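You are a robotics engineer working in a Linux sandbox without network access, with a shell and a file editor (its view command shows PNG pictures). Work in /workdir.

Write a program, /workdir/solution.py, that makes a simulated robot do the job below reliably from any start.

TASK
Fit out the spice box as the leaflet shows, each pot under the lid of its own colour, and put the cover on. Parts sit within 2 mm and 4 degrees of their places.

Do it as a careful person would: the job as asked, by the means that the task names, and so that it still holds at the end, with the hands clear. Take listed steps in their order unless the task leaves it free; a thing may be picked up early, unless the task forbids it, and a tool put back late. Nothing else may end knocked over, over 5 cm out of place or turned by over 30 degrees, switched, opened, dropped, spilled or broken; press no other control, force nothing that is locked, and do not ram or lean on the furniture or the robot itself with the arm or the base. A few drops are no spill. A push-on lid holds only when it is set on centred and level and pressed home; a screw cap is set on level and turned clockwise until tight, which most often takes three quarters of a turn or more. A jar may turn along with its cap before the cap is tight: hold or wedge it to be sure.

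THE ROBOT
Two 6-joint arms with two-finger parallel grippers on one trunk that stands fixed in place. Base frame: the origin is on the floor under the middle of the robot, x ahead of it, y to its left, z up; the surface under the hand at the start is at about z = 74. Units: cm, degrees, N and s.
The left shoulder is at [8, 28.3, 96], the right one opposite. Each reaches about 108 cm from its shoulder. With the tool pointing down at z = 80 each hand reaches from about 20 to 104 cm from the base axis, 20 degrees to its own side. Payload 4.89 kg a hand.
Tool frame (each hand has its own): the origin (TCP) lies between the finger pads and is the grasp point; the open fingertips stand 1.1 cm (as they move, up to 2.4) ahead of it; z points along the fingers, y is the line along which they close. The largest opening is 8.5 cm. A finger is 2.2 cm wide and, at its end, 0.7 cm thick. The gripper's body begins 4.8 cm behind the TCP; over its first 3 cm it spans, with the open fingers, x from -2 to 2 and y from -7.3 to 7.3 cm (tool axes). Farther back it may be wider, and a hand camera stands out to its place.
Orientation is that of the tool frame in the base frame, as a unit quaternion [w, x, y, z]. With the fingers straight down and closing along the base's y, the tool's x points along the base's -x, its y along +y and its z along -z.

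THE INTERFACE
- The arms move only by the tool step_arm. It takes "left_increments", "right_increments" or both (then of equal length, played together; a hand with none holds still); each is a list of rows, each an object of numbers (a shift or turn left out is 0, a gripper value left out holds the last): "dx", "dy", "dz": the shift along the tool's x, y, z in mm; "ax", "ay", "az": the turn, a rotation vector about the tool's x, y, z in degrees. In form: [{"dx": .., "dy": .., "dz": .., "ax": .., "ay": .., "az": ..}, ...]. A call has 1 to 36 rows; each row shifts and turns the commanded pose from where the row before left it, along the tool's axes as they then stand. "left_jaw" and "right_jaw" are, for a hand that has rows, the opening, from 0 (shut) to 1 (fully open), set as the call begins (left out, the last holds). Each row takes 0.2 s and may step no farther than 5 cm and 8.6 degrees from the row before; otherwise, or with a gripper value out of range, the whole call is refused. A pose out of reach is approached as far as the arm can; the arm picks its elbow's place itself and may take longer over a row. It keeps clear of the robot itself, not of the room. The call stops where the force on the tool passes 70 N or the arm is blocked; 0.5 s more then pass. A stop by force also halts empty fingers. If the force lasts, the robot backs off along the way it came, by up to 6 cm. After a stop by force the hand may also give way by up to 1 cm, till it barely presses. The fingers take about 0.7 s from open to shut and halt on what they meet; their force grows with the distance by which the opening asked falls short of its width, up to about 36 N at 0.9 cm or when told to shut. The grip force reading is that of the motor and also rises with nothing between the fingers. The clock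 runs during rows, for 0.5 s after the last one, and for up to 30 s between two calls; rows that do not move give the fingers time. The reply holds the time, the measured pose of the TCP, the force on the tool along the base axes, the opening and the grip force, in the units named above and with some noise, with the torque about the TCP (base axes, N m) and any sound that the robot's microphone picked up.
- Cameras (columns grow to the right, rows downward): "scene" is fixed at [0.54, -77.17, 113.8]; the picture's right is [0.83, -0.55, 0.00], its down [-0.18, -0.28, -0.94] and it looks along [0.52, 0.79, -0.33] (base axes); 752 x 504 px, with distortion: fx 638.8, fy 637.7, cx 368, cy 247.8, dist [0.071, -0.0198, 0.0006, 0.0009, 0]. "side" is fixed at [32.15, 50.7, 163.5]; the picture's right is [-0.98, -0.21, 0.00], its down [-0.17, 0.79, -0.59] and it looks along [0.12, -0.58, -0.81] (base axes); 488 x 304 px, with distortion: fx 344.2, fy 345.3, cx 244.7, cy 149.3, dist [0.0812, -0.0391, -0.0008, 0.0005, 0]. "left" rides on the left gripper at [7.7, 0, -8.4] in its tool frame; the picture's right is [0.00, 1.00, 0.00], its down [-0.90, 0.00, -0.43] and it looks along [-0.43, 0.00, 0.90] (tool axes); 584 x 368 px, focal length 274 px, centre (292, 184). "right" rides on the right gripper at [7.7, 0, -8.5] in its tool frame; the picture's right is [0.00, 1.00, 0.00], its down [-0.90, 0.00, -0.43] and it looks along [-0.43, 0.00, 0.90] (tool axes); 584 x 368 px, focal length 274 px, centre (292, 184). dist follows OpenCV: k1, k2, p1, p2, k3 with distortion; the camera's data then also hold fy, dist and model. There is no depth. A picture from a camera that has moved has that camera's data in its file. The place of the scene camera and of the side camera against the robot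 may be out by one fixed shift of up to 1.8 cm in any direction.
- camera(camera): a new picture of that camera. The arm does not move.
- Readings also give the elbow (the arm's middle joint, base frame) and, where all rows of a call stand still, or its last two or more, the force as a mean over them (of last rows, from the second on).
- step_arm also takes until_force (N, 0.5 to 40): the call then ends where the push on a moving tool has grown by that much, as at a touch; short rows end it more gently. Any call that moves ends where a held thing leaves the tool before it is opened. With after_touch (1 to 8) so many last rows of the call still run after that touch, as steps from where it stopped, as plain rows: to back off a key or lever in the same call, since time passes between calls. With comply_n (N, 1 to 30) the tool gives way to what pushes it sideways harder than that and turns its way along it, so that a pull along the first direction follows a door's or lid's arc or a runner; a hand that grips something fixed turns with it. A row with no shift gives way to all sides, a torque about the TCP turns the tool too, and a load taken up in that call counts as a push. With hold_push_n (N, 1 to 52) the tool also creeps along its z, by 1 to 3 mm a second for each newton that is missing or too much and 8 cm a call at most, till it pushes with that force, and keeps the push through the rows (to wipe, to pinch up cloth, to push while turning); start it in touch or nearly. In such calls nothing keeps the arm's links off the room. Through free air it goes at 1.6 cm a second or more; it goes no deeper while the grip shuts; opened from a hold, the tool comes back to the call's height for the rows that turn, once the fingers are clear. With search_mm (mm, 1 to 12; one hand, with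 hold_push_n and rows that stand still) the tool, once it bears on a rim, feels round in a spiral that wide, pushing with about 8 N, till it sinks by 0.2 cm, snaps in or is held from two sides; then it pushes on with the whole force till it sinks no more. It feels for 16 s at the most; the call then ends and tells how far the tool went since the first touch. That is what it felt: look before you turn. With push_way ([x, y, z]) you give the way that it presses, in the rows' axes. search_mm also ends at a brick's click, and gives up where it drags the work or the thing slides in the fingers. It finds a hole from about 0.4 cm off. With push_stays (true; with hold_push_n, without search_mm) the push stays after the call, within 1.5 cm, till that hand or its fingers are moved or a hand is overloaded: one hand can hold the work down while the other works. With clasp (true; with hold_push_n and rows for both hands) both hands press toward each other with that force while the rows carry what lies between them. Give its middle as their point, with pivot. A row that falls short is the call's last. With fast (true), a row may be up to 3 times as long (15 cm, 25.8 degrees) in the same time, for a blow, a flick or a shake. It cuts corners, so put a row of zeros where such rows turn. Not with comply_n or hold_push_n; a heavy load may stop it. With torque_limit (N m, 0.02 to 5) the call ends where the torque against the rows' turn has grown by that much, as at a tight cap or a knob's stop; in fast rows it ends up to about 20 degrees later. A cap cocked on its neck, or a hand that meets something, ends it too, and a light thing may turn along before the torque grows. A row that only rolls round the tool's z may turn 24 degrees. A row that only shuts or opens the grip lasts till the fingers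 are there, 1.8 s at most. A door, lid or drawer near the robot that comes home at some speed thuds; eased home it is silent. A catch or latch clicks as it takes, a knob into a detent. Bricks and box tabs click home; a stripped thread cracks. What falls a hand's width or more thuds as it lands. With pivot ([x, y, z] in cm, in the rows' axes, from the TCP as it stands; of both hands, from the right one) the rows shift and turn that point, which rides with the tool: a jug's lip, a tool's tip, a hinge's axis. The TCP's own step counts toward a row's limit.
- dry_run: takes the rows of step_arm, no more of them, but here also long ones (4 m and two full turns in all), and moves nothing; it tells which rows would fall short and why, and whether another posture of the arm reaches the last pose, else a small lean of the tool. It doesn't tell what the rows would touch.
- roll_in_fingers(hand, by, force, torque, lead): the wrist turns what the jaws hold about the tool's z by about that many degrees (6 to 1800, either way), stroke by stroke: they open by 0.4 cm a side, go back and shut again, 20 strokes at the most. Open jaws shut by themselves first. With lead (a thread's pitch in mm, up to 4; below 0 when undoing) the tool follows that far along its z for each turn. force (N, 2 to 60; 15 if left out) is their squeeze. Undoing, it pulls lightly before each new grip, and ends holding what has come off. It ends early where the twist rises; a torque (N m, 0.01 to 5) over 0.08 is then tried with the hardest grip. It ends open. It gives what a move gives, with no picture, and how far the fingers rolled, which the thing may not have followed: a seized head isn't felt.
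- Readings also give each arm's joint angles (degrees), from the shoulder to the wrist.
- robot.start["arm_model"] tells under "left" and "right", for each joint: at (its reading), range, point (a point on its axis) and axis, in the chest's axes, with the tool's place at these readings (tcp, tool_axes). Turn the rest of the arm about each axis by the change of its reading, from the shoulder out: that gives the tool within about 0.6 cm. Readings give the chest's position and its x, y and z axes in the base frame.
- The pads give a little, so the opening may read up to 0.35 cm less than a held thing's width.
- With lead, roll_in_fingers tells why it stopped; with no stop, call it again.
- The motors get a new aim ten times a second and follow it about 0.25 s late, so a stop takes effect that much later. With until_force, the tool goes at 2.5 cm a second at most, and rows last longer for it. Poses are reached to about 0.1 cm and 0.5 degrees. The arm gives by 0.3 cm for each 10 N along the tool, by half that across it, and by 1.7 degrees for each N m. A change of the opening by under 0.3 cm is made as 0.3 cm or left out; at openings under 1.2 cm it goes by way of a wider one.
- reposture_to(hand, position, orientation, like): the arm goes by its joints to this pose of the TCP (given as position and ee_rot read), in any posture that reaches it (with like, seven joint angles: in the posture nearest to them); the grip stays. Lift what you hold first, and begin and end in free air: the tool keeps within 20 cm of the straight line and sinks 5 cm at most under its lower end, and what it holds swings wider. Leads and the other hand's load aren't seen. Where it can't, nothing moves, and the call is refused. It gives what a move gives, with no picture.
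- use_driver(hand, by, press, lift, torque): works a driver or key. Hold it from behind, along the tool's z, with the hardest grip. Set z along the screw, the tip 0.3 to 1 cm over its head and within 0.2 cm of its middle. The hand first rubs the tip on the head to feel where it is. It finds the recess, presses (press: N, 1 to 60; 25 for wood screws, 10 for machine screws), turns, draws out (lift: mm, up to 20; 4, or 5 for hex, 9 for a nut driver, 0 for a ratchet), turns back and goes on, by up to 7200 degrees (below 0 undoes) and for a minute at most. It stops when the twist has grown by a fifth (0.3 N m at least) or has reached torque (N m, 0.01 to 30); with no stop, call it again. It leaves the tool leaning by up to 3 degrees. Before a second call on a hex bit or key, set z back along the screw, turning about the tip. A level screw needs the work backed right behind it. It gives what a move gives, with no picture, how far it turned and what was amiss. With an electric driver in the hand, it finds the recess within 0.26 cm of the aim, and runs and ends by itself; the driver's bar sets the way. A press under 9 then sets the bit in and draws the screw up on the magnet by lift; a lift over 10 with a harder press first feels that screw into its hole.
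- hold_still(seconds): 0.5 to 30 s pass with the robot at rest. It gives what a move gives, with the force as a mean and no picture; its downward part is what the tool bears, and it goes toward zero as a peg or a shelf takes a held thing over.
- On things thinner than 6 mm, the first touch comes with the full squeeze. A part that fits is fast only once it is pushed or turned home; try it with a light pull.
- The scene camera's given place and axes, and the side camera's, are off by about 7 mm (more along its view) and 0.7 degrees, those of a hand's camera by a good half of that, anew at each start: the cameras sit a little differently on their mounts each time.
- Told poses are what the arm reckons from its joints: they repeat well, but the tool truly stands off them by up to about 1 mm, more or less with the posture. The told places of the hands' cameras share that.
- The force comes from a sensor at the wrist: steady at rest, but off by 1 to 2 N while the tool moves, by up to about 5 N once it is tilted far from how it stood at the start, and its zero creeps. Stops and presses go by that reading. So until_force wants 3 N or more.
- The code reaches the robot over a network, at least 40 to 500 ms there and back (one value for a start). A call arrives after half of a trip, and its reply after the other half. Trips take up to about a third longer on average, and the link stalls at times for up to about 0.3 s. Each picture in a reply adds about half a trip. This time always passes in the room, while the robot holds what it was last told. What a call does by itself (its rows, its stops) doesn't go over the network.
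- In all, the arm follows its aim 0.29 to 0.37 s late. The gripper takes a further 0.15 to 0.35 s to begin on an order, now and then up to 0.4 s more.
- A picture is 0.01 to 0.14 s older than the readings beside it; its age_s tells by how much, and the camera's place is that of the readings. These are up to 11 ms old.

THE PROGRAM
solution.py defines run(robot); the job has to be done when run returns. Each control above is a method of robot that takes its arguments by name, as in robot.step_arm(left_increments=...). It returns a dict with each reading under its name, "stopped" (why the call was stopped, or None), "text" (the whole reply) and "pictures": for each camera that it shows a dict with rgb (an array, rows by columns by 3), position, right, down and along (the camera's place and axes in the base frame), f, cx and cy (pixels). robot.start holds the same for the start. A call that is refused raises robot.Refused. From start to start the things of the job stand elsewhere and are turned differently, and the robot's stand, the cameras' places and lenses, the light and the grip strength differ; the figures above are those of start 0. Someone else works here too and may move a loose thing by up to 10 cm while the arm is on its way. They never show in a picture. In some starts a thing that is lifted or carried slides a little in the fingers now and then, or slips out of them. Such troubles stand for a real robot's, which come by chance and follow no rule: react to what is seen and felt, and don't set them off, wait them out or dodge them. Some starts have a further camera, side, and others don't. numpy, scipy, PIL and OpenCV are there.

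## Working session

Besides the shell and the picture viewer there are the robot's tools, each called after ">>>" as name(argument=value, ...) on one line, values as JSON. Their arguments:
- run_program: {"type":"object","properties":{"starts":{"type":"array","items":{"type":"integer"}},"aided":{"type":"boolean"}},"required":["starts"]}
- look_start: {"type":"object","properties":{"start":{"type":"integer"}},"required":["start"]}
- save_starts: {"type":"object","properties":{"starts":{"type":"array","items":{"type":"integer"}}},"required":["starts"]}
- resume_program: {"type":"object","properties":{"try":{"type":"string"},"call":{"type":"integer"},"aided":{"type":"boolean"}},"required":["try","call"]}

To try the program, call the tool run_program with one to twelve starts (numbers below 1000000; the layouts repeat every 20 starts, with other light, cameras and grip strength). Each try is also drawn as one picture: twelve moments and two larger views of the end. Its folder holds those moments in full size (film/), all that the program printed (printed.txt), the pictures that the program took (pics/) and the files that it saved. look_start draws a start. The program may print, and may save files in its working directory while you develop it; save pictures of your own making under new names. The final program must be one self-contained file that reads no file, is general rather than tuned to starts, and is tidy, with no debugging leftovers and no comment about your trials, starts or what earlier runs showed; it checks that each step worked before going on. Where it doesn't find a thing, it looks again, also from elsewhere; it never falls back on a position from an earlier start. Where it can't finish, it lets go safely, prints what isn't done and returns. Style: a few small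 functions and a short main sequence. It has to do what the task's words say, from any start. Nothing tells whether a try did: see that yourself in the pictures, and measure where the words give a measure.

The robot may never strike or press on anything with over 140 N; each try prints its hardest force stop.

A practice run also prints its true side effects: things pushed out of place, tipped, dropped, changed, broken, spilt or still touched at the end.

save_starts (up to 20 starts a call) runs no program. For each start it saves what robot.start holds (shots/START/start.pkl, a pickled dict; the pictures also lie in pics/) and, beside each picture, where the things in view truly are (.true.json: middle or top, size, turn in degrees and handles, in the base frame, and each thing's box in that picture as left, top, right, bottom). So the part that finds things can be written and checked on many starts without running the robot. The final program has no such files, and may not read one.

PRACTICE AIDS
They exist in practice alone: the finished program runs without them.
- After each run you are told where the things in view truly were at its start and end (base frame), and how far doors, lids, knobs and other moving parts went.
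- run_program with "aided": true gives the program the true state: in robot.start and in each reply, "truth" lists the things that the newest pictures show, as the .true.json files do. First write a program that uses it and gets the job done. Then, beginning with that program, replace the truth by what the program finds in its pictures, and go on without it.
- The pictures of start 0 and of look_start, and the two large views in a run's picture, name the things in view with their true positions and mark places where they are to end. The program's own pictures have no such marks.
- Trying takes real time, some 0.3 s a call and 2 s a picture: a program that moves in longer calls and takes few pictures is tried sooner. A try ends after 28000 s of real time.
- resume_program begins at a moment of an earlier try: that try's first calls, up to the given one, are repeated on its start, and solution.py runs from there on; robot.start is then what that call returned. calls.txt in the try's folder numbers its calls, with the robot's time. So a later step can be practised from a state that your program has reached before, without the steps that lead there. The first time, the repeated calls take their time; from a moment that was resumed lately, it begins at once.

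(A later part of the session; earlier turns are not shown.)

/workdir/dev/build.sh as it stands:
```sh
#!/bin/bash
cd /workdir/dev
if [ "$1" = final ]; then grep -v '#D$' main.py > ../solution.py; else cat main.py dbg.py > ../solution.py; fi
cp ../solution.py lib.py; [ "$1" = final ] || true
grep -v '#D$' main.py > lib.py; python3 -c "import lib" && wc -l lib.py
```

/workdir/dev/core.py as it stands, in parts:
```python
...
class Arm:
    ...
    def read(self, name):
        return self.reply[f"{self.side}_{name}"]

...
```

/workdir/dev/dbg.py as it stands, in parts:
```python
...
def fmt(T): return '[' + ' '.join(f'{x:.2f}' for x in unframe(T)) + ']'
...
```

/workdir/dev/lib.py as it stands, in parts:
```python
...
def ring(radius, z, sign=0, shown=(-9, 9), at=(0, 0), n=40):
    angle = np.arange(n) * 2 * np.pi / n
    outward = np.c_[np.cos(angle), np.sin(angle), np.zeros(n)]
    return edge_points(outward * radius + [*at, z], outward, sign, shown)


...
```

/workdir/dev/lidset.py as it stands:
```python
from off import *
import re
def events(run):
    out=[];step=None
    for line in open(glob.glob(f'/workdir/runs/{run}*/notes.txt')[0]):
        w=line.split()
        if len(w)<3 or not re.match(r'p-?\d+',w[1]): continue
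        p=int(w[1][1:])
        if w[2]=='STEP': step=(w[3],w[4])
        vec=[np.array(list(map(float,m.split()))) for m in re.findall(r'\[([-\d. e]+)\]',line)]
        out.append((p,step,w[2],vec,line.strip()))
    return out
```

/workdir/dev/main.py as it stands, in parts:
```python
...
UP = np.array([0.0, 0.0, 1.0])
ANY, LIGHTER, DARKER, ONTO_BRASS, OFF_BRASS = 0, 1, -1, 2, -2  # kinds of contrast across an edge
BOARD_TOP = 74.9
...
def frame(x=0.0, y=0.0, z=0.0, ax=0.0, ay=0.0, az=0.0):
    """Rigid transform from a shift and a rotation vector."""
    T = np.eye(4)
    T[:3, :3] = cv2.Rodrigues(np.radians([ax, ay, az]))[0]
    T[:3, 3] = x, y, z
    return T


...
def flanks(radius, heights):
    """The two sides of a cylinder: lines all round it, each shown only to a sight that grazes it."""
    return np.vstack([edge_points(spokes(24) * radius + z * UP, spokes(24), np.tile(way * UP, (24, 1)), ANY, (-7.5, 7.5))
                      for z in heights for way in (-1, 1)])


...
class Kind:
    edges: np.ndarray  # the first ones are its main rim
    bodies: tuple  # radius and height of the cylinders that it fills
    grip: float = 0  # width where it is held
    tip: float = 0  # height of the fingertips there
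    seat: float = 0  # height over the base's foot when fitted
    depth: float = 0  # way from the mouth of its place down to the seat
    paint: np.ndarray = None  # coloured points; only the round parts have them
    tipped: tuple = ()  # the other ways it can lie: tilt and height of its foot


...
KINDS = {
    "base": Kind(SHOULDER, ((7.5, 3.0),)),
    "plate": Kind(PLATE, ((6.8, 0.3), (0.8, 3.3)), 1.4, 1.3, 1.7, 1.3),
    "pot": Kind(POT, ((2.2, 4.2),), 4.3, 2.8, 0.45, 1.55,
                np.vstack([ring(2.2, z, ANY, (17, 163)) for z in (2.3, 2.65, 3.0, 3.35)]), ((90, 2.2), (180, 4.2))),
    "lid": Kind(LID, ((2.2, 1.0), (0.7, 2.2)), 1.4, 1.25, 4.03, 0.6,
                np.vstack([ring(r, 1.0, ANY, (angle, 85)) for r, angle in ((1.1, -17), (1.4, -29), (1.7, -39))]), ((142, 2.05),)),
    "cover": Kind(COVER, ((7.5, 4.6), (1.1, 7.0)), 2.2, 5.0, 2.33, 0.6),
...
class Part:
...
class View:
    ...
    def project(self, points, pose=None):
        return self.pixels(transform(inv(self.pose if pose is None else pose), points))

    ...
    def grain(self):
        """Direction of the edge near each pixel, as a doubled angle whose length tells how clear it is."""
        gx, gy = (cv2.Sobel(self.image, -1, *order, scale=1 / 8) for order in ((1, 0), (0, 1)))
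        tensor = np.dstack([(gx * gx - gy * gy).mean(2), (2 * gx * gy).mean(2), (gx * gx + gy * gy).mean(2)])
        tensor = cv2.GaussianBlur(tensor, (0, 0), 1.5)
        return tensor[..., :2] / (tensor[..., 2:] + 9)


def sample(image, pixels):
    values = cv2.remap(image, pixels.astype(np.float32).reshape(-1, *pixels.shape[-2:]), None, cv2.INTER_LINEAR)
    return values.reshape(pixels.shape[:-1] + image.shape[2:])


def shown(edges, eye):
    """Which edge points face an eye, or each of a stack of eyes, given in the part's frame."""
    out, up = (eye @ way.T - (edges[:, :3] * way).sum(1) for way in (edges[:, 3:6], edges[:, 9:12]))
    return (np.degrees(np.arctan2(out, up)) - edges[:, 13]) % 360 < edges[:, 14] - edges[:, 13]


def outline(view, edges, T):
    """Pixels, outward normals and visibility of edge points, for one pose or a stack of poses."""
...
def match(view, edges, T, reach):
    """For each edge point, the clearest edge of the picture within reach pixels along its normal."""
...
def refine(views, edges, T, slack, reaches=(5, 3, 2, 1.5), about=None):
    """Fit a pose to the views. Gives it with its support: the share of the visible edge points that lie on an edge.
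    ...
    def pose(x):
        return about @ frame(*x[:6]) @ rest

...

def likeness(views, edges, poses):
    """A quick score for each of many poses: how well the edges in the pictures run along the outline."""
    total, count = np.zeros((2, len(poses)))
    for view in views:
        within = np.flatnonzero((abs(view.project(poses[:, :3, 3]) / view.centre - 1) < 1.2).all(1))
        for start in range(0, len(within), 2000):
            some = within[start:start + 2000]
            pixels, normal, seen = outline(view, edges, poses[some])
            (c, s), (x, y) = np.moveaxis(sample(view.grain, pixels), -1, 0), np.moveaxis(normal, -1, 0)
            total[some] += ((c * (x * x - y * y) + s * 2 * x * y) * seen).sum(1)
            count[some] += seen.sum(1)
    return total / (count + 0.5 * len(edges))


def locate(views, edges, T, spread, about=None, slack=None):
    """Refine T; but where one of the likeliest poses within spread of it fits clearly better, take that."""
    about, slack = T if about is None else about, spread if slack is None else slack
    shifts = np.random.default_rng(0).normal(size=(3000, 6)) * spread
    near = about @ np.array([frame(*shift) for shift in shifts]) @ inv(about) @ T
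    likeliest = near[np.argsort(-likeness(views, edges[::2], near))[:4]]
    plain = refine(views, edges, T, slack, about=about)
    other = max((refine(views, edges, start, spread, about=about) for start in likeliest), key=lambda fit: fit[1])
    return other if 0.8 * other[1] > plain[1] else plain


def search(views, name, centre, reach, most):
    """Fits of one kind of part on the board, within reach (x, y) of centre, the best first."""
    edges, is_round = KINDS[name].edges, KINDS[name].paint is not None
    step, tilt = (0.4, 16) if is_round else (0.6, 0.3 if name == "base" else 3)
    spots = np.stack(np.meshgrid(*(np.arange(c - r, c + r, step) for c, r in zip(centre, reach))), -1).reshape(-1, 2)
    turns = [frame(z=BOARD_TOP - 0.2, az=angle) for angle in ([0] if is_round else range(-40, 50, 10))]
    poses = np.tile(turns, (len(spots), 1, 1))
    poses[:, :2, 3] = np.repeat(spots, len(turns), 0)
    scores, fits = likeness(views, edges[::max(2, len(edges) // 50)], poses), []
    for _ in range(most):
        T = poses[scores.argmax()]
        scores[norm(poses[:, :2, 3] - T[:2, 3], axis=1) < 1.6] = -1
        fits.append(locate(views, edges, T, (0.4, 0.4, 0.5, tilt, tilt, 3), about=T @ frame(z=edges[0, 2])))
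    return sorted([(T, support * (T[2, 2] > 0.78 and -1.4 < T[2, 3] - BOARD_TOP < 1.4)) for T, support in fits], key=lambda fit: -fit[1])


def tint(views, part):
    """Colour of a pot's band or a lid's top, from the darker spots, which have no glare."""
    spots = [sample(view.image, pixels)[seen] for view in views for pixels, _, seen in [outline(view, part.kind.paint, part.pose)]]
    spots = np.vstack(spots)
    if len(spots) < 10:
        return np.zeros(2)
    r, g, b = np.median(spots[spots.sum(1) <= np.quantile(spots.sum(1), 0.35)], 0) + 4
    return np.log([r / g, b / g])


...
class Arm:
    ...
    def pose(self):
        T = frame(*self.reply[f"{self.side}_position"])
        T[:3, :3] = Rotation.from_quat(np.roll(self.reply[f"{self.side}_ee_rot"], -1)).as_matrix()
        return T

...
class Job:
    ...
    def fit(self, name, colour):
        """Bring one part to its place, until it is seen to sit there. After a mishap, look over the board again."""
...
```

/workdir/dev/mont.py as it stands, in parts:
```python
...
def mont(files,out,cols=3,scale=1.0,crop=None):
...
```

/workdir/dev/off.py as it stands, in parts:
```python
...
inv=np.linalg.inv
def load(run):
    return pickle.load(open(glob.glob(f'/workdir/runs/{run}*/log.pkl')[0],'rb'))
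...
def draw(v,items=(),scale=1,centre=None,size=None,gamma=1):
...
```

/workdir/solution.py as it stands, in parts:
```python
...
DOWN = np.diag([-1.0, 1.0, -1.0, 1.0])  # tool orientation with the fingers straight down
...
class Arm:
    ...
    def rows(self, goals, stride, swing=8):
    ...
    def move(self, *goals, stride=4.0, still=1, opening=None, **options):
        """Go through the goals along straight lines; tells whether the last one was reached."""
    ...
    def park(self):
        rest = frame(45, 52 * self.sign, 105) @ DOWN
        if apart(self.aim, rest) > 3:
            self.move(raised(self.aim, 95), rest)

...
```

```bash
cd /workdir/dev; python3 - <<'E'
s=open('main.py').read()
a=s.index('def likeness('); b=s.index('def tint(')
s=s[:a]+'''def likeness(views, edges, poses):
    """A quick score for each of many poses: how well the edges in the pictures run along the outline."""
    total, count = np.zeros((2, len(poses)))
    for view in views:
        within = np.flatnonzero((abs(view.project(poses[:, :3, 3]) / view.centre - 1) < 1.2).all(1))
        for start in range(0, len(within), 1000):
            some = within[start:start + 1000]
            pixels, normal, seen = outline(view, edges, poses[some])
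            (c, s), (x, y) = np.moveaxis(sample(view.grain, pixels), -1, 0), np.moveaxis(normal, -1, 0)
            total[some] += ((c * (x * x - y * y) + s * 2 * x * y) * seen).sum(1)
            count[some] += seen.sum(1)
    return total / (count + 0.5 * shown(edges, 20 * UP).sum())


def locate(views, edges, T, spread, about=None, slack=None):
    """Refine T; but where one of the likeliest poses within spread of it fits clearly better, take that."""
    about, slack = T if about is None else about, spread if slack is None else slack
    shifts = np.random.default_rng(0).normal(size=(2000, 6)) * spread
    near = about @ np.array([frame(*shift) for shift in shifts]) @ inv(about) @ T
    likeliest = near[np.argsort(-likeness(views, edges[::1 + len(edges) // 100], near))[:4]]
    plain = refine(views, edges, T, slack, about=about)
    other = max((refine(views, edges, start, spread, about=about) for start in likeliest), key=lambda fit: fit[1])
    return other if 0.8 * other[1] > plain[1] else plain


def search(views, name, centre, reach, most, tipped=False):
    """The likeliest parts of one kind within reach (x, y) of centre, each with its support, the best first."""
    kind, found = KINDS[name], []
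    step, lean = (0.4, 16) if kind.tipped else (0.6, 0.3 if name == "base" else 3)
    spots = np.array([(x, y, BOARD_TOP - 0.2) for x in np.arange(-1, 1, step / reach[0]) * reach[0] + centre[0]
                      for y in np.arange(-1, 1, step / reach[1]) * reach[1] + centre[1]])
    lies = [frame(z=kind.middle, az=angle) for angle in ([0] if kind.tipped else range(-40, 50, 10))]
    if tipped:
        lies = [frame(z=z, az=angle) @ frame(ay=tilt) for tilt, z in kind.tipped for angle in range(0, 360 if tilt < 180 else 1, 15)]
        spots = spots[np.mean([view.clutter(spots + UP) for view in views], 0) > 0.05]
    middles = np.tile(lies, (len(spots), 1, 1))
    middles[:, :3, 3] += np.repeat(spots, len(lies), 0)
    poses = middles @ frame(z=-kind.middle)
    scores = likeness(views, kind.edges[::1 + len(kind.edges) // 70], poses)
    for _ in range(most):
        best = scores.argmax()
        scores[norm(middles[:, :2, 3] - middles[best, :2, 3], axis=1) < 1.6] = -1
        about = middles[best] if tipped else poses[best] @ frame(z=kind.edges[0, 2])
        T, support = locate(views, kind.edges, poses[best], (0.4, 0.4, 0.5, lean, lean, 3), about)
        likely = (T[:3, 2] @ about[:3, 2] > 0.78) and -1.4 < T[2, 3] - poses[best, 2, 3] < 1.4
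        found.append((support * likely, Part(name, T)))
    return sorted(found, key=lambda fit: -fit[0])


'''+s[b:]
s=s.replace('''        return tensor[..., :2] / (tensor[..., 2:] + 9)
''','''        return tensor[..., :2] / (tensor[..., 2:] + 9)

    def clutter(self, points):
        """How many edges there are around the points."""
        return sample(cv2.blur(norm(self.grain, axis=2) * self.free, (25, 25)), self.project(points))
''')
s=s.replace('''    tipped: tuple = ()  # the other ways it can lie: tilt and height of its foot
''','''    tipped: tuple = ()  # the other ways in which they can lie: tilt, and height of the middle

    @property
    def middle(self):
        return self.bodies[0][1] / 2
''')
s=s.replace("((90, 2.2), (180, 4.2))","((90, 2.2), (180, 2.1))").replace("((142, 2.05),)","((142, 1.5),)")
open('main.py','w').write(s)
E
./build.sh; cat > tsearch.py <<'E'
from lidset import *
import sys
for run,i0,c in (('010_start22',14,(51.5,5-24)),('010_start25',20,(46.5,14)),('010_start26',14,(71.5,-29)),('010_start26',20,(71.5,19)),('008_start28',53,(46.5,24))):
    L=load(run); vs=[view(l) for l in L[i0:i0+6]]
    print(run,i0)
    for name,most,tip in (('pot',6,True),('pot',9,False),('lid',4,True)):
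        t=time.time(); r=S.search(vs,name,c,(24,28),most,tip)
        print('  ',name,tip,'%.1fs'%(time.time()-t),' | '.join('%.2f %s %s'%(s,(p.pose@S.frame(z=p.kind.middle))[:3,3].round(1),p.pose[:3,2].round(1)) for s,p in r[:4]))
E
python3 tsearch.py
```

```text
636 lib.py
010_start22 14
   pot True 14.7s 0.56 [40.2 -4.2 76.8] [-0.  1. -0.] | 0.34 [ 57.9 -12.5  76.9] [ 1.  -0.1  0.1] | 0.32 [49.5  1.5 76.9] [ 0.1  0.1 -1. ] | 0.30 [ 61.4 -25.6  76.8] [ 0.1  0.  -1. ]
   pot False 4.3s 0.70 [68.7  1.6 77. ] [0.4 0.  0.9] | 0.29 [ 64.9 -32.3  77. ] [-0.2  0.4  0.9] | 0.27 [40.2 -4.5 77.1] [-0.1  0.   1. ] | 0.27 [ 65.2 -32.1  76.8] [ 0. -0.  1.]
   lid True 11.7s 0.64 [ 51.3 -18.   75.9] [ 0.1 -0.  -1. ] | 0.54 [75.   8.3 76. ] [-0.6 -0.1 -0.8] | 0.51 [75.2  7.  76. ] [-0.6 -0.1 -0.8] | 0.46 [ 75.6 -10.9  76.4] [-0.6 -0.  -0.8]
010_start25 20
   pot True 14.1s 0.59 [42.  10.5 77. ] [0. 1. 0.] | 0.53 [60.1 -2.5 76.7] [ 0. -0. -1.] | 0.52 [50.9  5.1 77. ] [-0.  1.  0.] | 0.47 [31.6 -7.2 76.1] [-0.1 -0.4 -0.9]
   pot False 4.3s 0.70 [60.  -2.5 77. ] [ 0. -0.  1.] | 0.65 [43.9 29.7 76. ] [-0.  0.  1.] | 0.48 [32.2 -7.7 75.2] [-0.1  0.6  0.8] | 0.27 [41.7 10.4 76.9] [0. 0. 1.]
   lid True 11.8s 0.50 [52.  14.7 75.2] [ 0.3  0.  -1. ] | 0.43 [53.4 20.7 75.7] [ 0.6  0.2 -0.8] | 0.43 [35.  24.5 76.4] [ 0.1  0.8 -0.6] | 0.00 [58.2 13.2 75.2] [-0.1  0.  -1. ]
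010_start26 14
   pot True 14.6s 0.64 [ 64.7 -36.7  77.2] [ 0. -0. -1.] | 0.52 [ 56.8 -10.4  77.1] [-0.  -1.   0.1] | 0.34 [ 78.8 -32.6  76.9] [-0.1 -0.  -1. ] | 0.00 [57.5 -3.6 75.3] [-0.  -0.1 -1. ]
   pot False 4.4s 0.90 [ 64.7 -36.7  77.1] [-0.  0.  1.] | 0.42 [57.4 -4.  75.5] [-0.   0.2  1. ] | 0.34 [ 85.9 -39.3  76.6] [0.1 0.1 1. ] | 0.33 [ 84.  -39.   77.1] [ 0. -0.  1.]
   lid True 12.7s 0.63 [57.7 -3.  76. ] [ 0.3  0.7 -0.6] | 0.51 [ 79.6 -16.2  75.6] [ 0.3  0.1 -0.9] | 0.50 [ 57.5 -33.6  75.8] [-0.  -0.3 -1. ] | 0.43 [ 64.8 -37.5  77.3] [-0.1 -0.5 -0.9]
010_start26 20
   pot True 13.3s 0.67 [65.1 23.3 77.1] [ 0.  0. -1.] | 0.59 [82.3  9.3 77.2] [-0.  1.  0.] | 0.49 [57.8 -3.  76.1] [ 0.1 -0.4 -0.9] | 0.33 [74.2 27.7 75.4] [ 0.8  0.3 -0.5]
   pot False 4.2s 0.88 [65.1 23.3 77. ] [0. 0. 1.] | 0.32 [57.5 -1.6 76.2] [-0.1 -0.2  1. ] | 0.28 [56.8 -8.3 76.9] [-0.  -0.1  1. ] | 0.25 [74.3 21.2 75.5] [-0.4  0.1  0.9]
   lid True 11.2s 0.58 [57.7 -2.5 76.2] [ 0.2 -0.5 -0.8] | 0.49 [80.4 22.2 75.4] [ 0.4  0.1 -0.9] | 0.48 [74.3 21.1 75.3] [ 0.3  0.  -0.9] | 0.41 [73.1 27.1 75.9] [ 0.6  0.3 -0.8]
008_start28 53
   pot True 14.3s 0.68 [31.   9.2 76.9] [-0. -1.  0.] | 0.64 [61.5  4.6 76.8] [ 0.  -0.1 -1. ] | 0.52 [51.5 -3.1 77.1] [ 0. -0. -1.] | 0.49 [51.5  3.1 77.5] [ 0.  0. -1.]
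   pot False 4.2s 0.75 [51.5 -3.  77.3] [-0. -0.  1.] | 0.70 [61.5  4.7 77. ] [ 0. -0.  1.] | 0.67 [51.5  3.2 77.4] [0. 0. 1.] | 0.49 [51.7  3.1 77.5] [-0.4  0.2  0.9]
   lid True 12.3s 0.62 [31.6 27.6 75.8] [-0. -0. -1.] | 0.48 [34.9  3.7 75.7] [ 0.1 -0.4 -0.9] | 0.44 [45.5  3.2 76.2] [ 0.2 -0.1 -1. ] | 0.42 [63.   4.4 76.6] [ 0.6  0.2 -0.8]
```

```bash
cd /workdir/dev; cat > tpot.py <<'E'
from lidset import *
import re
ims=[];stats={}
groups=[('mouth',0,40),('inner',40,80),('mouthside',80,120),('bandtop',120,160),('bandlow',160,200),('foot',200,240),('flank',240,999)]
for run in ('010_start22','010_start25','010_start26'):
    L=load(run)
    for p,step,kind,vec,line in events(run):
        if kind!='TIPPED': continue
        c=np.array(eval(re.search(r"'centre': (\[.*?\])",line).group(1)))
        vs=[view(l) for l in L[p-2:p+1]]
        s,part=S.search(vs,'pot',c[:2],(2,2),2,True)[0]; T=part.pose
        print(run,'%.2f'%s,(T@S.frame(z=2.1))[:3,3]-c,T[:3,2])
        for v in vs:
            ims.append(draw(v,[(S.POT,T)],3,(292,190),100))
            _,_,found,seen,off=S.match(v,S.POT,T,3)
            for g,a,b in groups: stats.setdefault(g,[]).append(np.c_[found[a:b],off[a:b]][seen[a:b]])
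for g,r in stats.items():
    r=np.vstack(r); o=r[r[:,0]>0,1]; print(g,len(r),'found %.2f'%r[:,0].mean(),'off',np.quantile(o,[.15,.5,.85]))
mont(ims,'/workdir/pics/a.png',6)
E
python3 tpot.py
```

```text
010_start22 0.66 [0.14 0.05 0.13] [-0.01 -1.    0.03]
010_start22 0.45 [0.15 0.24 0.09] [ 0.09  0.99 -0.07]
010_start25 0.57 [ 0.02 -0.1  -0.02] [-0.01  1.    0.  ]
010_start25 0.56 [ 0.06 -0.1  -0.07] [0.   1.   0.01]
010_start26 0.71 [-0.14 -0.2   0.06] [ 0.01 -1.    0.03]
010_start26 0.61 [-0.08 -0.02  0.01] [-0.    1.    0.03]
mouth 161 found 0.09 off [-2.38 -1.87 -0.51]
inner 240 found 0.82 off [-0.37  0.04  0.55]
mouthside 209 found 0.79 off [-1.03 -0.33  2.57]
bandtop 273 found 0.84 off [-0.81  0.44  1.47]
bandlow 314 found 0.92 off [-0.75 -0.13  0.83]
foot 451 found 0.86 off [-1.3  -0.24  0.52]
flank 144 found 0.89 off [-0.92  0.01  0.7 ]
```

View /workdir/pics/a.png

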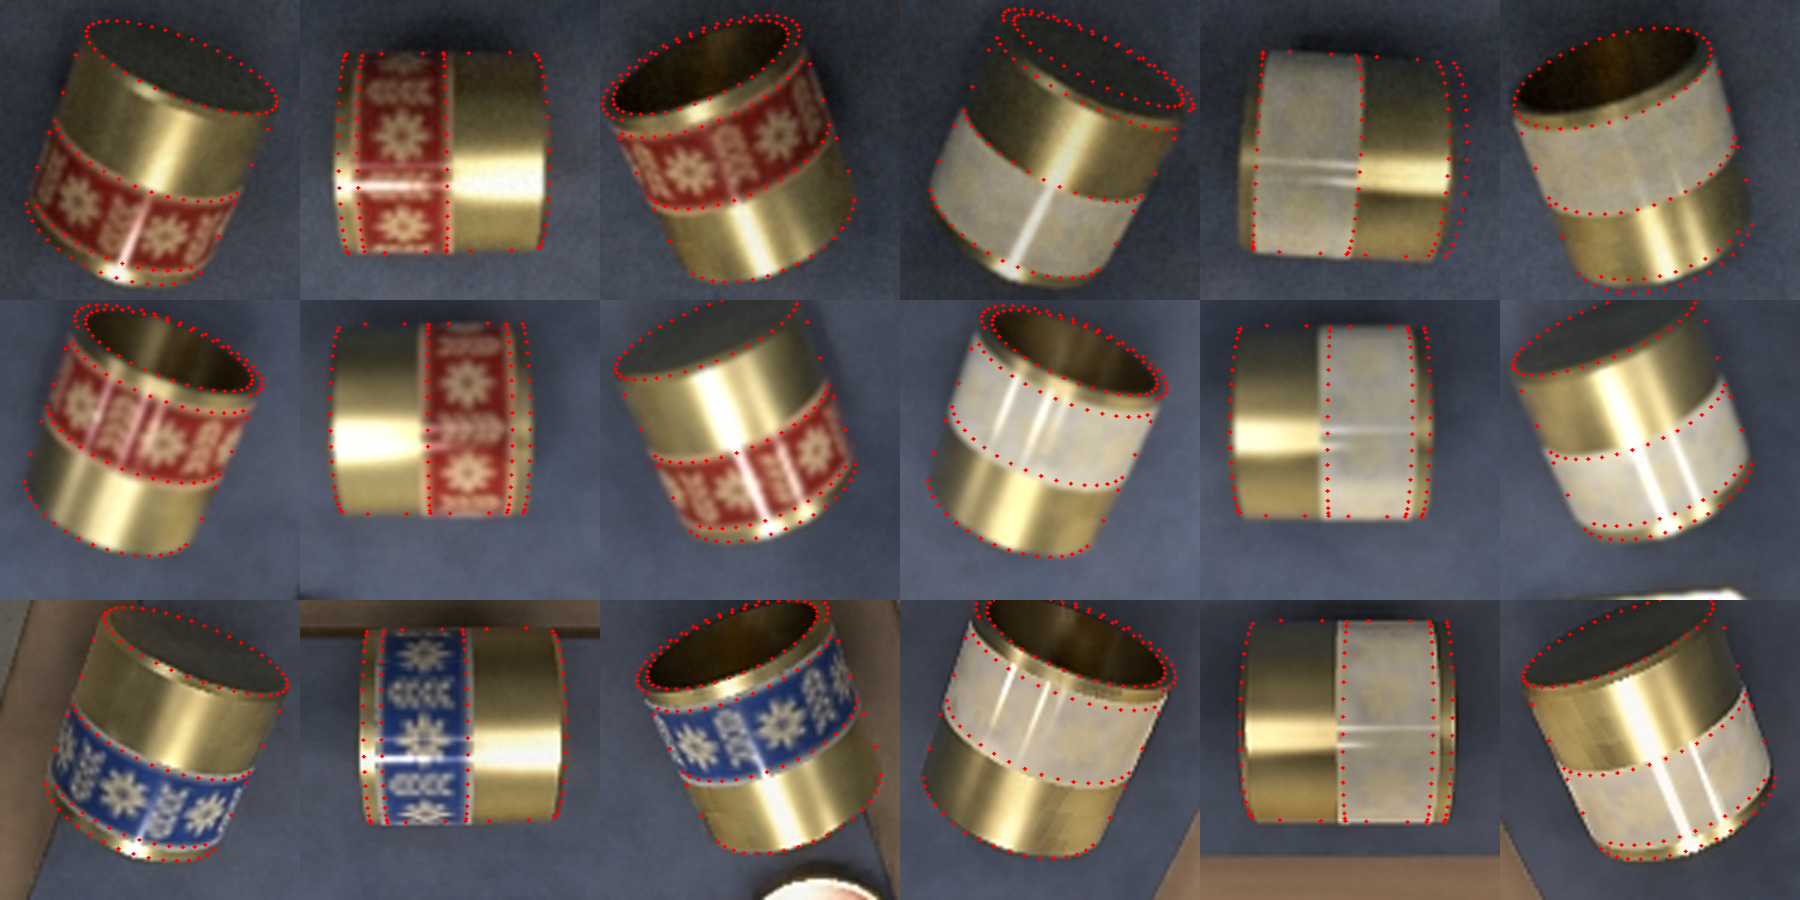

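```bash
cd /workdir/dev; cat > tpot2.py <<'E'
from lidset import *
import re
from lib import ring,flanks,ANY,DARKER,LIGHTER,ONTO_BRASS,OFF_BRASS
data=[]
for run in ('010_start22','010_start25','010_start26'):
    L=load(run)
    for p,step,kind,vec,line in events(run):
        if kind!='TIPPED': continue
        c=np.array(eval(re.search(r"'centre': (\[.*?\])",line).group(1)))
        by={'010_start22':5,'010_start25':-10,'010_start26':-5}[run]
        M=S.frame(*c)@S.frame(ax=-90 if c[1]>by else 90)
        sv=[view(l) for l in (L[20:26] if c[1]>by else L[14:20])]
        data.append(([view(L[p-2]),view(L[p])],sv,M))
def ev(name,E):
    out=[]
    for close,sv,M in data:
        r=[]
        for vs in (close,sv):
            for F in (M,M@S.frame(ay=180)):
                T,s=S.locate(vs,E,F@S.frame(z=-2.1),(.3,.3,.3,6,6,3),F); r.append(s)
        out.append(r)
    print(name); print(np.array(out).T)
if __name__=='__main__':
  for lo,hi in ((2.05,3.8),(2.02,3.85)):
    ev(str((lo,hi)),np.vstack([ring(2.22, 4.2, DARKER, (-55, 55)), ring(1.98, 4.2, LIGHTER, (-80, 80)), ring(2.17, 4.2, ANY, (90, 166)),
                 ring(2.2, hi, OFF_BRASS, (40, 140)), ring(2.2, lo, ONTO_BRASS, (14, 160)), ring(2.12, 0.05, ANY, (14, 200)),
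                 flanks(2.2, (0.6, 1.5, 2.5, 3.4))]))
E
python3 tpot2.py
```

```text
(2.05, 3.8)
[[0.73 0.61 0.64 0.65 0.82 0.69]
 [0.42 0.41 0.49 0.42 0.4  0.46]
 [0.63 0.61 0.62 0.53 0.56 0.61]
 [0.53 0.45 0.45 0.45 0.59 0.54]]
(2.02, 3.85)
[[0.65 0.59 0.57 0.65 0.78 0.71]
 [0.43 0.42 0.49 0.43 0.43 0.47]
 [0.57 0.6  0.58 0.54 0.53 0.6 ]
 [0.54 0.42 0.45 0.44 0.59 0.45]]
```

```bash
cd /workdir/dev; python3 - <<'E'
s=open('main.py').read()
a=s.index('POT = '); b=s.index('LID = ')
s=s[:a]+'''POT = np.vstack([ring(2.22, 4.2, DARKER, (-55, 55)), ring(1.98, 4.2, LIGHTER, (-80, 80)), ring(2.17, 4.2, ANY, (90, 166)),
                 ring(2.2, 3.8, OFF_BRASS, (40, 140)), ring(2.2, 2.05, ONTO_BRASS, (14, 160)), ring(2.14, 0.04, ANY, (14, 210)),
                 flanks(2.2, (0.6, 1.5, 2.5, 3.4))])
'''+s[b:]
open('main.py','w').write(s)
E
./build.sh; python3 - <<'E'
from lidset import *
ims=[]
for run,i0,c in (('010_start22',14,(51.5,5-24)),('010_start25',20,(46.5,14)),('010_start26',14,(71.5,-29)),('010_start26',20,(71.5,19)),('008_start28',53,(46.5,24))):
    L=load(run); vs=[view(l) for l in L[i0:i0+6]]
    g=np.array([[(x,y,76) for y in np.arange(-28,28,.4)+c[1]] for x in np.arange(-24,24,.4)+c[0]])
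    cl=np.array([v.clutter(g.reshape(-1,3)) for v in vs]); 
    m=(cl.sum(0)/np.maximum((cl>0).sum(0),1)).reshape(g.shape[:2])
    print([(t,(m>t).mean().round(2)) for t in (.15,.2,.25,.3,.35)])
    ims.append(cv2.applyColorMap(np.clip(m*400,0,255).astype(np.uint8),cv2.COLORMAP_JET))
mont(ims,'/workdir/pics/a.png',3,3)
import cProfile
cProfile.run("S.search(vs,'pot',c,(24,28),4,True)",'/tmp/p'); import pstats; pstats.Stats('/tmp/p').sort_stats('tottime').print_stats(10)
E
```

```text
636 lib.py
[(0.15, np.float64(0.51)), (0.2, np.float64(0.41)), (0.25, np.float64(0.33)), (0.3, np.float64(0.26)), (0.35, np.float64(0.19))]
[(0.15, np.float64(0.51)), (0.2, np.float64(0.44)), (0.25, np.float64(0.37)), (0.3, np.float64(0.31)), (0.35, np.float64(0.25))]
[(0.15, np.float64(0.53)), (0.2, np.float64(0.45)), (0.25, np.float64(0.38)), (0.3, np.float64(0.33)), (0.35, np.float64(0.26))]
[(0.15, np.float64(0.49)), (0.2, np.float64(0.43)), (0.25, np.float64(0.37)), (0.3, np.float64(0.31)), (0.35, np.float64(0.24))]
[(0.15, np.float64(0.4)), (0.2, np.float64(0.33)), (0.25, np.float64(0.27)), (0.3, np.float64(0.21)), (0.35, np.float64(0.16))]
Fri Dec 25 08:37:19 2026    /tmp/p

         485806 function calls (485276 primitive calls) in 14.009 seconds

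   Ordered by: internal time
   List reduced from 119 to 10 due to restriction <10>

   ncalls  tottime  percall  cumtime  percall filename:lineno(function)
     7738    3.564    0.000    3.564    0.000 /workdir/dev/lib.py:173(pixels)
     8298    2.157    0.000    2.179    0.000 /workdir/dev/lib.py:45(transform)
     2171    2.095    0.001   10.801    0.005 /workdir/dev/lib.py:203(outline)
     2196    1.515    0.001    1.722    0.001 /workdir/dev/lib.py:197(shown)
     4348    1.499    0.000    1.499    0.000 {remap}
    13400    0.607    0.000    0.607    0.000 {method 'reduce' of 'numpy.ufunc' objects}
        5    0.523    0.105   12.481    2.496 /workdir/dev/lib.py:257(likeness)
      600    0.326    0.001    0.933    0.002 /workdir/dev/lib.py:212(match)
     6588    0.170    0.000    0.207    0.000 /workdir/dev/lib.py:199(<genexpr>)
```

View /workdir/pics/a.png

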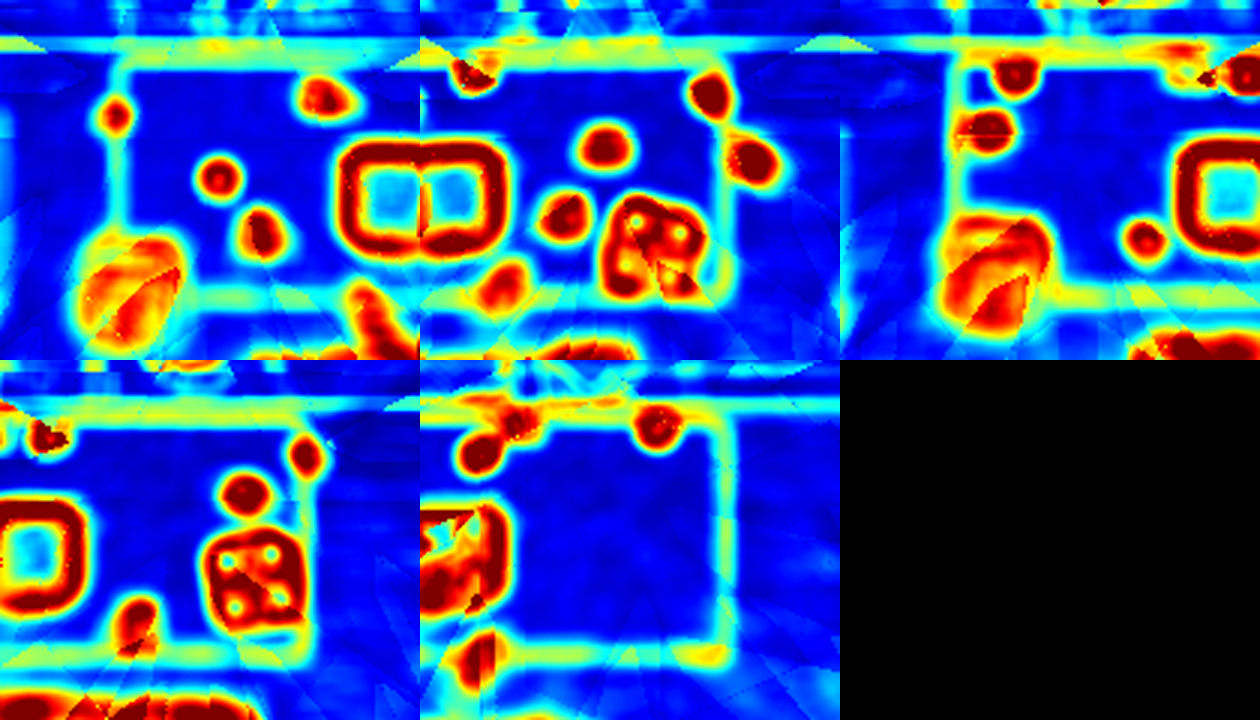

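```bash
cd /workdir/dev; python3 - <<'E'
s=open('prologue.txt').read()
s=s.replace("Q = frame(x, y, BOARD_TOP + 4.5)","Q = frame(x, y, BOARD_TOP + (4.5 if turn < 110 else 9.5))")
s=s.replace("        arm.move(frame(z=-2.0) @ arm.aim, stride=.5, until_force=5)\n","        if turn < 110: arm.move(frame(z=-2.0) @ arm.aim, stride=.5, until_force=5)\n")
s=s.replace("arm.move(frame(z=4) @ arm.aim, Q @ inv(hold), stride=2)","arm.move(frame(z=4 if turn < 110 else 9) @ arm.aim, Q @ inv(hold), stride=2)")
s=s.replace("arm.move(arm.aim @ frame(z=-5), frame(z=12) @ arm.aim,","arm.move(frame(z=12) @ arm.aim,")
open('prologue.txt','w').write(s)
E
sed -i "s/upset(robot, .*/upset(robot, [('lid', 120), ('lid', 122), ('lid', 124), ('pot', 118)])/" exp.txt; cat main_v1.py dbg.py prologue.txt exp.txt > ../solution.py
```

```text
(no output)
```

>>> run_program(starts=[21,24], aided=true)

```text
start 21: the program ran to its end; ended at 208 s after 91 calls; force stops 0; side effects: none; picture: runs/011_start21/film.png
truly, at the start (base frame, cm): well plate middle [68.6, 31.3, 76.5], turned 142.0 degrees; red spice pot middle [79.8, -14.2, 77.0], turned 127.0 degrees; red pot lid middle [81.5, 28.5, 76.0], turned -174.0 degrees; green spice pot middle [60.9, 16.1, 77.0], turned 80.0 degrees; green pot lid middle [63.3, -25.2, 76.0], turned -90.0 degrees; blue spice pot middle [50.9, 16.1, 77.0], turned -61.0 degrees; blue pot lid middle [57.1, -37.6, 75.8], turned 11.0 degrees; white spice pot middle [56.2, -14.0, 77.0], turned 64.0 degrees; white pot lid middle [55.1, 33.1, 76.0], turned -133.0 degrees; spice box cover middle [77.1, -30.3, 78.4], turned 28.0 degrees; spice box base middle [68.5, 0.0, 76.4], turned -90.0 degrees; blue felt board middle [66.5, 0.0,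 74.4], turned -90.0 degrees
truly, at the end (base frame, cm): well plate middle [68.6, 31.3, 76.5], turned 142.0 degrees; red spice pot middle [79.8, -14.2, 77.0], turned 127.0 degrees; red pot lid middle [81.5, 28.5, 76.0], turned -174.0 degrees; green spice pot middle [60.9, 16.1, 77.0], turned 80.0 degrees; green pot lid middle [66.3, -17.6, 76.0], turned -89.0 degrees; blue spice pot middle [50.9, 16.1, 77.0], turned -61.0 degrees; blue pot lid middle [57.1, -37.6, 75.8], turned 11.0 degrees; white spice pot middle [56.3, -14.4, 77.1], turned 0.0 degrees; white pot lid middle [55.0, 30.8, 76.0], turned -130.0 degrees; spice box cover middle [77.1, -30.3, 78.4], turned 28.0 degrees; blue felt board middle [66.5, 0.0, 74.4], turned -90.0 degrees; spice box base middle [68.5, 0.0, 76.4], turned -90.0 degrees; brass paperweight middle [67.0, 62.5, 74.8], turned 100.0 degrees
truly, parts that move: brown mailer right inner wall turns from 90 (shut) to 0 (open) degrees: 0 at the start, 0 to 0 on the way, 0 at the end; brown mailer right front ear turns from 90 (shut) to 0 (open) degrees: -0 at the start, -0 to -0 on the way, -0 at the end; brown mailer right wall top turns from 90 (shut) to 0 (open) degrees: 0 at the start, 0 to 0 on the way, 0 at the end; brown mailer right outer wall turns from 90 (shut) to 0 (open) degrees: -0 at the start, -0 to -0 on the way, -0 at the end

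start 24: the program ran to its end; ended at 289 s after 106 calls; force stops 0; side effects: none; picture: runs/011_start24/film.png
truly, at the start (base frame, cm): well plate middle [53.8, 36.4, 76.5], turned 88.0 degrees; red spice pot middle [61.4, -7.2, 77.0], turned 113.0 degrees; red pot lid middle [40.5, 7.7, 76.0], turned -135.0 degrees; green spice pot middle [61.6, 16.6, 77.0], turned -45.0 degrees; green pot lid middle [36.0, -25.7, 76.0], turned -164.0 degrees; blue spice pot middle [48.2, 17.4, 77.0], turned 68.0 degrees; blue pot lid middle [42.0, -1.1, 76.0], turned -93.0 degrees; white spice pot middle [54.0, -8.7, 77.0], turned -163.0 degrees; white pot lid middle [53.3, 24.9, 76.0], turned -58.0 degrees; spice box cover middle [66.2, -26.2, 78.3], turned -20.0 degrees; spice box base middle [53.5, 5.0, 76.4], turned -90.0 degrees; blue felt board middle [51.5, 5.0, 74.4], turned -90.0 degrees; brass paperweight middle [52.0, 67.5, 74.8], turned 100.0 degrees; red pill case middle [43.0, 67.5, 74.9], turned 90.0 degrees; green trinket case middle [62.0, 71.0, 74.8], turned -96.0 degrees; spice box leaflet middle [82.0, 16.9, 87.3], turned -81.0 degrees
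truly, at the end (base frame, cm): well plate middle [53.8, 36.4, 76.5], turned 88.0 degrees; red spice pot middle [61.4, -7.2, 77.0], turned 113.0 degrees; red pot lid middle [40.5, 5.0, 76.0], turned -145.0 degrees; green spice pot middle [62.3, 11.6, 77.0], turned -60.0 degrees; green pot lid middle [35.9, -22.7, 76.0], turned -171.0 degrees; blue spice pot middle [48.2, 17.4, 77.0], turned 68.0 degrees; blue pot lid middle [41.3, 1.2, 76.4], turned -91.0 degrees; white spice pot middle [54.0, -8.7, 77.0], turned -163.0 degrees; white pot lid middle [53.3, 24.9, 76.0], turned -58.0 degrees; spice box cover middle [66.2, -26.3, 78.3], turned -20.0 degrees; spice box base middle [53.5, 5.0, 76.4], turned -90.0 degrees; blue felt board middle [51.5, 5.0, 74.4], turned -90.0 degrees; spice box leaflet middle [82.0, 16.9, 87.3], turned -81.0 degrees
truly, parts that move: brown mailer right inner wall turns from 90 (shut) to 0 (open) degrees: 0 at the start, 0 to 0 on the way, 0 at the end; brown mailer right wall top turns from 90 (shut) to 0 (open) degrees: 0 at the start, 0 to 0 on the way, 0 at the end; brown mailer right outer wall turns from 90 (shut) to 0 (open) degrees: -0 at the start, -0 to -0 on the way, -0 at the end
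```

```bash
cd /workdir/dev; for s in 21 24; do grep -v "found\|overview" ../runs/011_start$s/notes.txt | cut -c1-200; done; python3 - <<'E'
from lidset import *
import re
L=load('011_start24')
vs=[view(l) for l in L[26:29]]
c=np.array([41.3,1.2])
s,part=S.search(vs,'lid',c,(2,2),2,True)[0]; T=part.pose
print(s,fmt(T),(T@S.frame(z=1.1))[:3,3],(T@S.frame(z=.5))[:3,3],np.degrees(np.arccos(T[2,2])))
ims=[draw(v,[],4,(292,190),100) for v in vs]+[draw(v,[(S.LID,T)],4,(292,190),100) for v in vs]
mont(ims,'/workdir/pics/a.png',3)
E
```

```text
  10.6 p-01 UPSET green pot lid 120 0.00 [63.30 -23.93 78.77 109.16 109.16 -31.30]
  34.2 p-01 UPSET white pot lid 122 1.40 [55.10 31.83 78.77 -109.16 109.16 31.30]
  42.1 p-01 SOUND ['heard: thud']
  56.7 p-01 UPSET white spice pot 118 4.40 [56.20 -13.07 80.15 113.44 113.44 -25.15]
  64.2 p-01 SOUND ['heard: thud']
  90.1 p006 calibrated [68.63 -0.14 75.04 0.08 -0.23 -0.12] 0.94 [-0.03 0.18 -0.48 0.17 -0.02 -0.03]
 115.5 p013 calibrated [68.63 -0.10 74.94 0.12 -0.12 -0.70] 0.95 [0.30 0.27 0.32 0.08 -0.32 0.76]
 207.7 p028 TIPPED {'name': 'white spice pot', 'centre': [56.3, -14.4, 77.1], 'size': [4.4, 4.4, 4.2], 'yaw': 0.0, 'tilt': 90, 'foot_top_z': [74.2, 80.0]}
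  13.7 p-01 UPSET green pot lid 120 1.39 [36.00 -24.43 78.77 109.16 109.16 -31.30]
  22.6 p-01 SOUND ['heard: thud']
  40.0 p-01 UPSET red pot lid 122 1.39 [40.50 6.43 78.77 -109.16 109.16 31.30]
  49.0 p-01 SOUND ['heard: thud']
  67.5 p-01 UPSET blue pot lid 124 1.39 [42.00 0.17 78.77 109.16 109.16 -31.30]
  67.5 p-01 SHORT right [41.92 -4.17 83.89 -67.93 -67.87 -70.28] [ 0.2 -0.1  0.1  0.3 -3.   0.1] None
  76.1 p-01 SHORT right [42.00 -1.10 98.00 0.00 180.00 0.00] [  0.2  -2.8   1.9 -68.   68.3  69.4] None
  78.4 p-01 SHORT right [45.00 -52.00 105.00 0.00 180.00 0.00] [  3.3  47.8   8.8 -68.3  67.6  69.6] None
  89.3 p-01 UPSET green spice pot 118 4.37 [61.60 15.67 80.15 -113.44 113.44 25.15]
 108.2 p-01 SHORT right [55.00 -8.00 113.00 -0.00 -170.00 -0.00] [ 10.1   3.9  18.7 -72.5  59.8  61.8] None
 135.1 p006 calibrated [39.70 7.69 74.26 0.06 0.09 0.01] 0.16 [-0.01 -1.16 2.47 -1.35 0.27 0.16]
 162.4 p013 calibrated [53.61 4.91 74.90 0.03 -0.06 -0.22] 0.96 [0.03 0.47 -0.05 -0.03 0.26 0.15]
 194.6 p020 calibrated [53.60 4.92 74.86 -0.01 -0.10 -0.31] 0.95 [-0.01 -0.73 -0.26 -0.04 -0.29 0.44]
0.6875 [40.81 2.00 77.58 -136.57 104.54 10.30] [40.8  2.2 76.5] [40.81  2.09 77.09] 169.69243902765666
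```

View /workdir/pics/a.png

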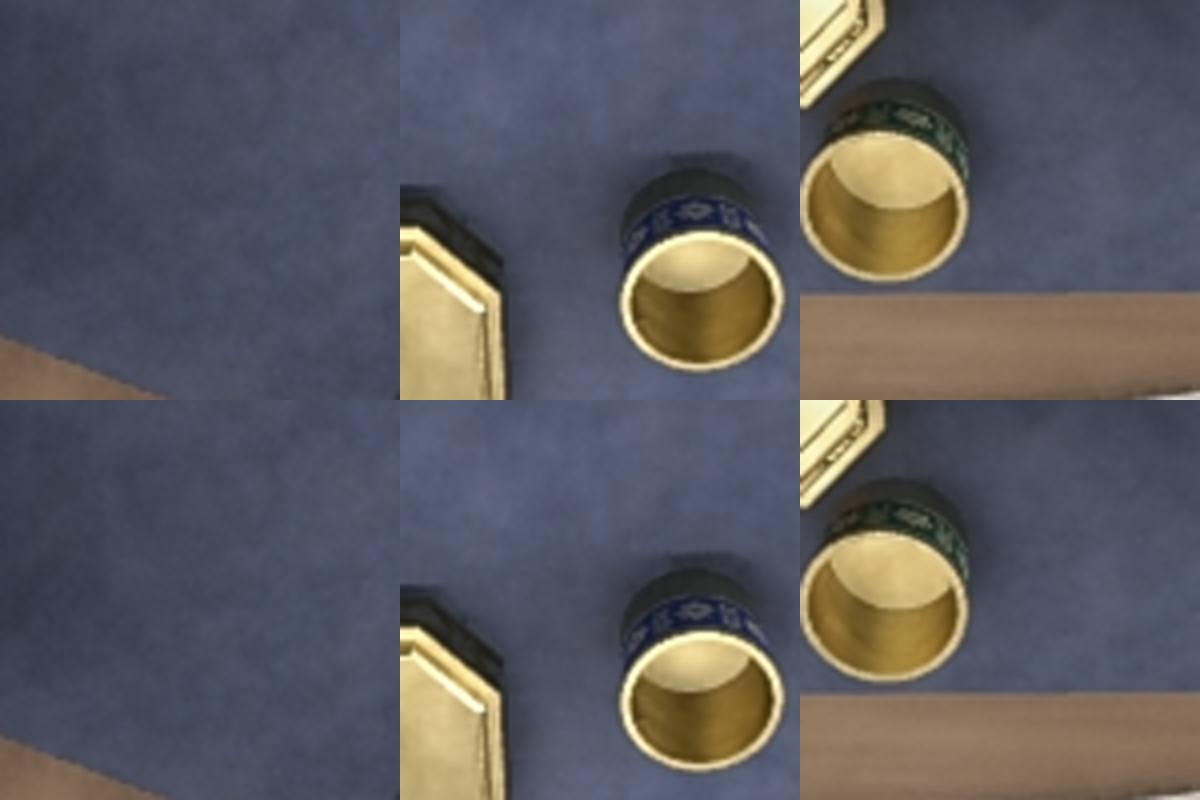

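```bash
cd /workdir/dev; python3 - <<'E'
from lidset import *
L=load('011_start24'); print(len(L))
c=np.array([41.3,1.2,76.4])
vs=[view(l) for l in L[-12:]]
vs=[v for v in vs if (abs(v.project(c[None])[0]/v.centre-1)<.9).all()]
s,part=S.search(vs,'lid',c[:2],(2,2),2,True)[0]; T=part.pose
print(s,fmt(T),(T@S.frame(z=1.1))[:3,3],(T@S.frame(z=.5))[:3,3],np.degrees(np.arccos(T[2,2])))
ims=[draw(v,[],4,c,70) for v in vs]+[draw(v,[(S.LID,T)],4,c,70) for v in vs]
mont(ims,'/workdir/pics/a.png',len(vs))
E
sed -n 30,50p ../runs/011_start24/calls.txt
```

```text
33
0.47513812154696133 [41.32 1.00 76.61 -79.05 135.41 20.21] [41.54  1.44 75.63] [41.42  1.2  76.16] 153.67023870955063
30 97.6 s step_arm
31 102.8 s step_arm
32 104.8 s hold_still
33 108.2 s step_arm
34 109.8 s step_arm
35 110.2 s camera
36 115.8 s step_arm
37 116.2 s camera
38 118.8 s step_arm
39 119.4 s camera
40 122.1 s step_arm
41 122.6 s camera
42 125.7 s step_arm
43 126.2 s camera
44 128.8 s step_arm
45 129.4 s camera
46 135.1 s step_arm
47 135.6 s camera
48 139.6 s step_arm
49 140.0 s camera
50 143.4 s step_arm
```

View /workdir/pics/a.png

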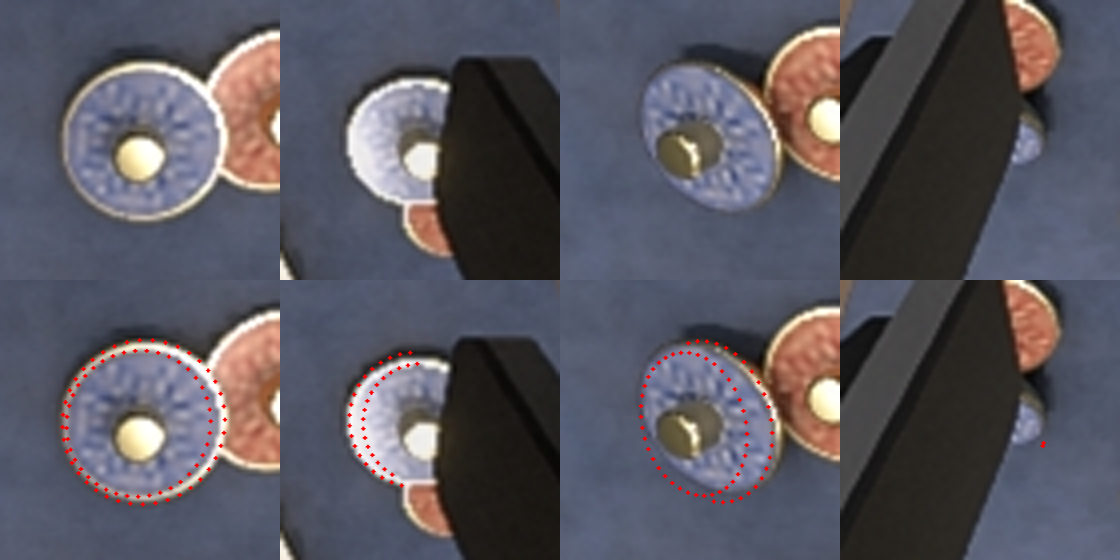

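```bash
cd /workdir/dev; sed -n 14,27p ../runs/011_start24/calls.txt; cat > exp2.txt <<'E'

def _run(robot):
    arm = Arm(robot, "right")
    def tell(tag):
        print(tag, fmt(arm.pose), arm.reply['time_s'], arm.reply['right_joint angles'], [l for l in arm.reply['text'].splitlines() if not l.startswith(('left', 'right_', 'chest', 'time'))])
    tell('start')
    goal = frame(42, -1.1, 98) @ DOWN
    print(robot.dry_run(right_increments=arm.rows([frame(z=12) @ arm.aim, goal], 10, 20)))
    arm.move(frame(z=12) @ arm.aim, goal, opening=8.5); tell('up')
    arm.move(still=3); tell('wait')
    arm.reply = robot.reposture_to(hand='right', position=[42, -10, 100], orientation=[0, 0, 1, 0], like=robot.start['right_joint angles'][:0] or [11.4, 2.1, 0.0, 95.5, 97.6, 90.0, 11.4]); tell('reposture')
    arm.aim = arm.pose
    arm.move(frame(120, -10, 90) @ DOWN); tell('far')
    arm.move(still=3); tell('wait')
    arm.move(frame(x=-5) @ arm.aim); tell('back')
    arm.park(); tell('park')
E
cat main_v1.py dbg.py exp2.txt > ../solution.py
```

```text
14 40.0 s step_arm
15 45.8 s step_arm
16 49.0 s step_arm
17 53.9 s step_arm
18 57.7 s step_arm
19 62.3 s step_arm
20 64.7 s step_arm
21 67.5 s step_arm
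22 72.8 s step_arm
23 76.1 s step_arm
24 78.4 s step_arm
25 79.9 s step_arm
26 83.9 s step_arm
27 86.3 s step_arm
```

```bash
cd /workdir/dev; sed -i 's/frame(120, -10, 90)/frame(120, -40, 108)/' exp2.txt; cat main_v1.py dbg.py exp2.txt > ../solution.py
```

```text
(no output)
```

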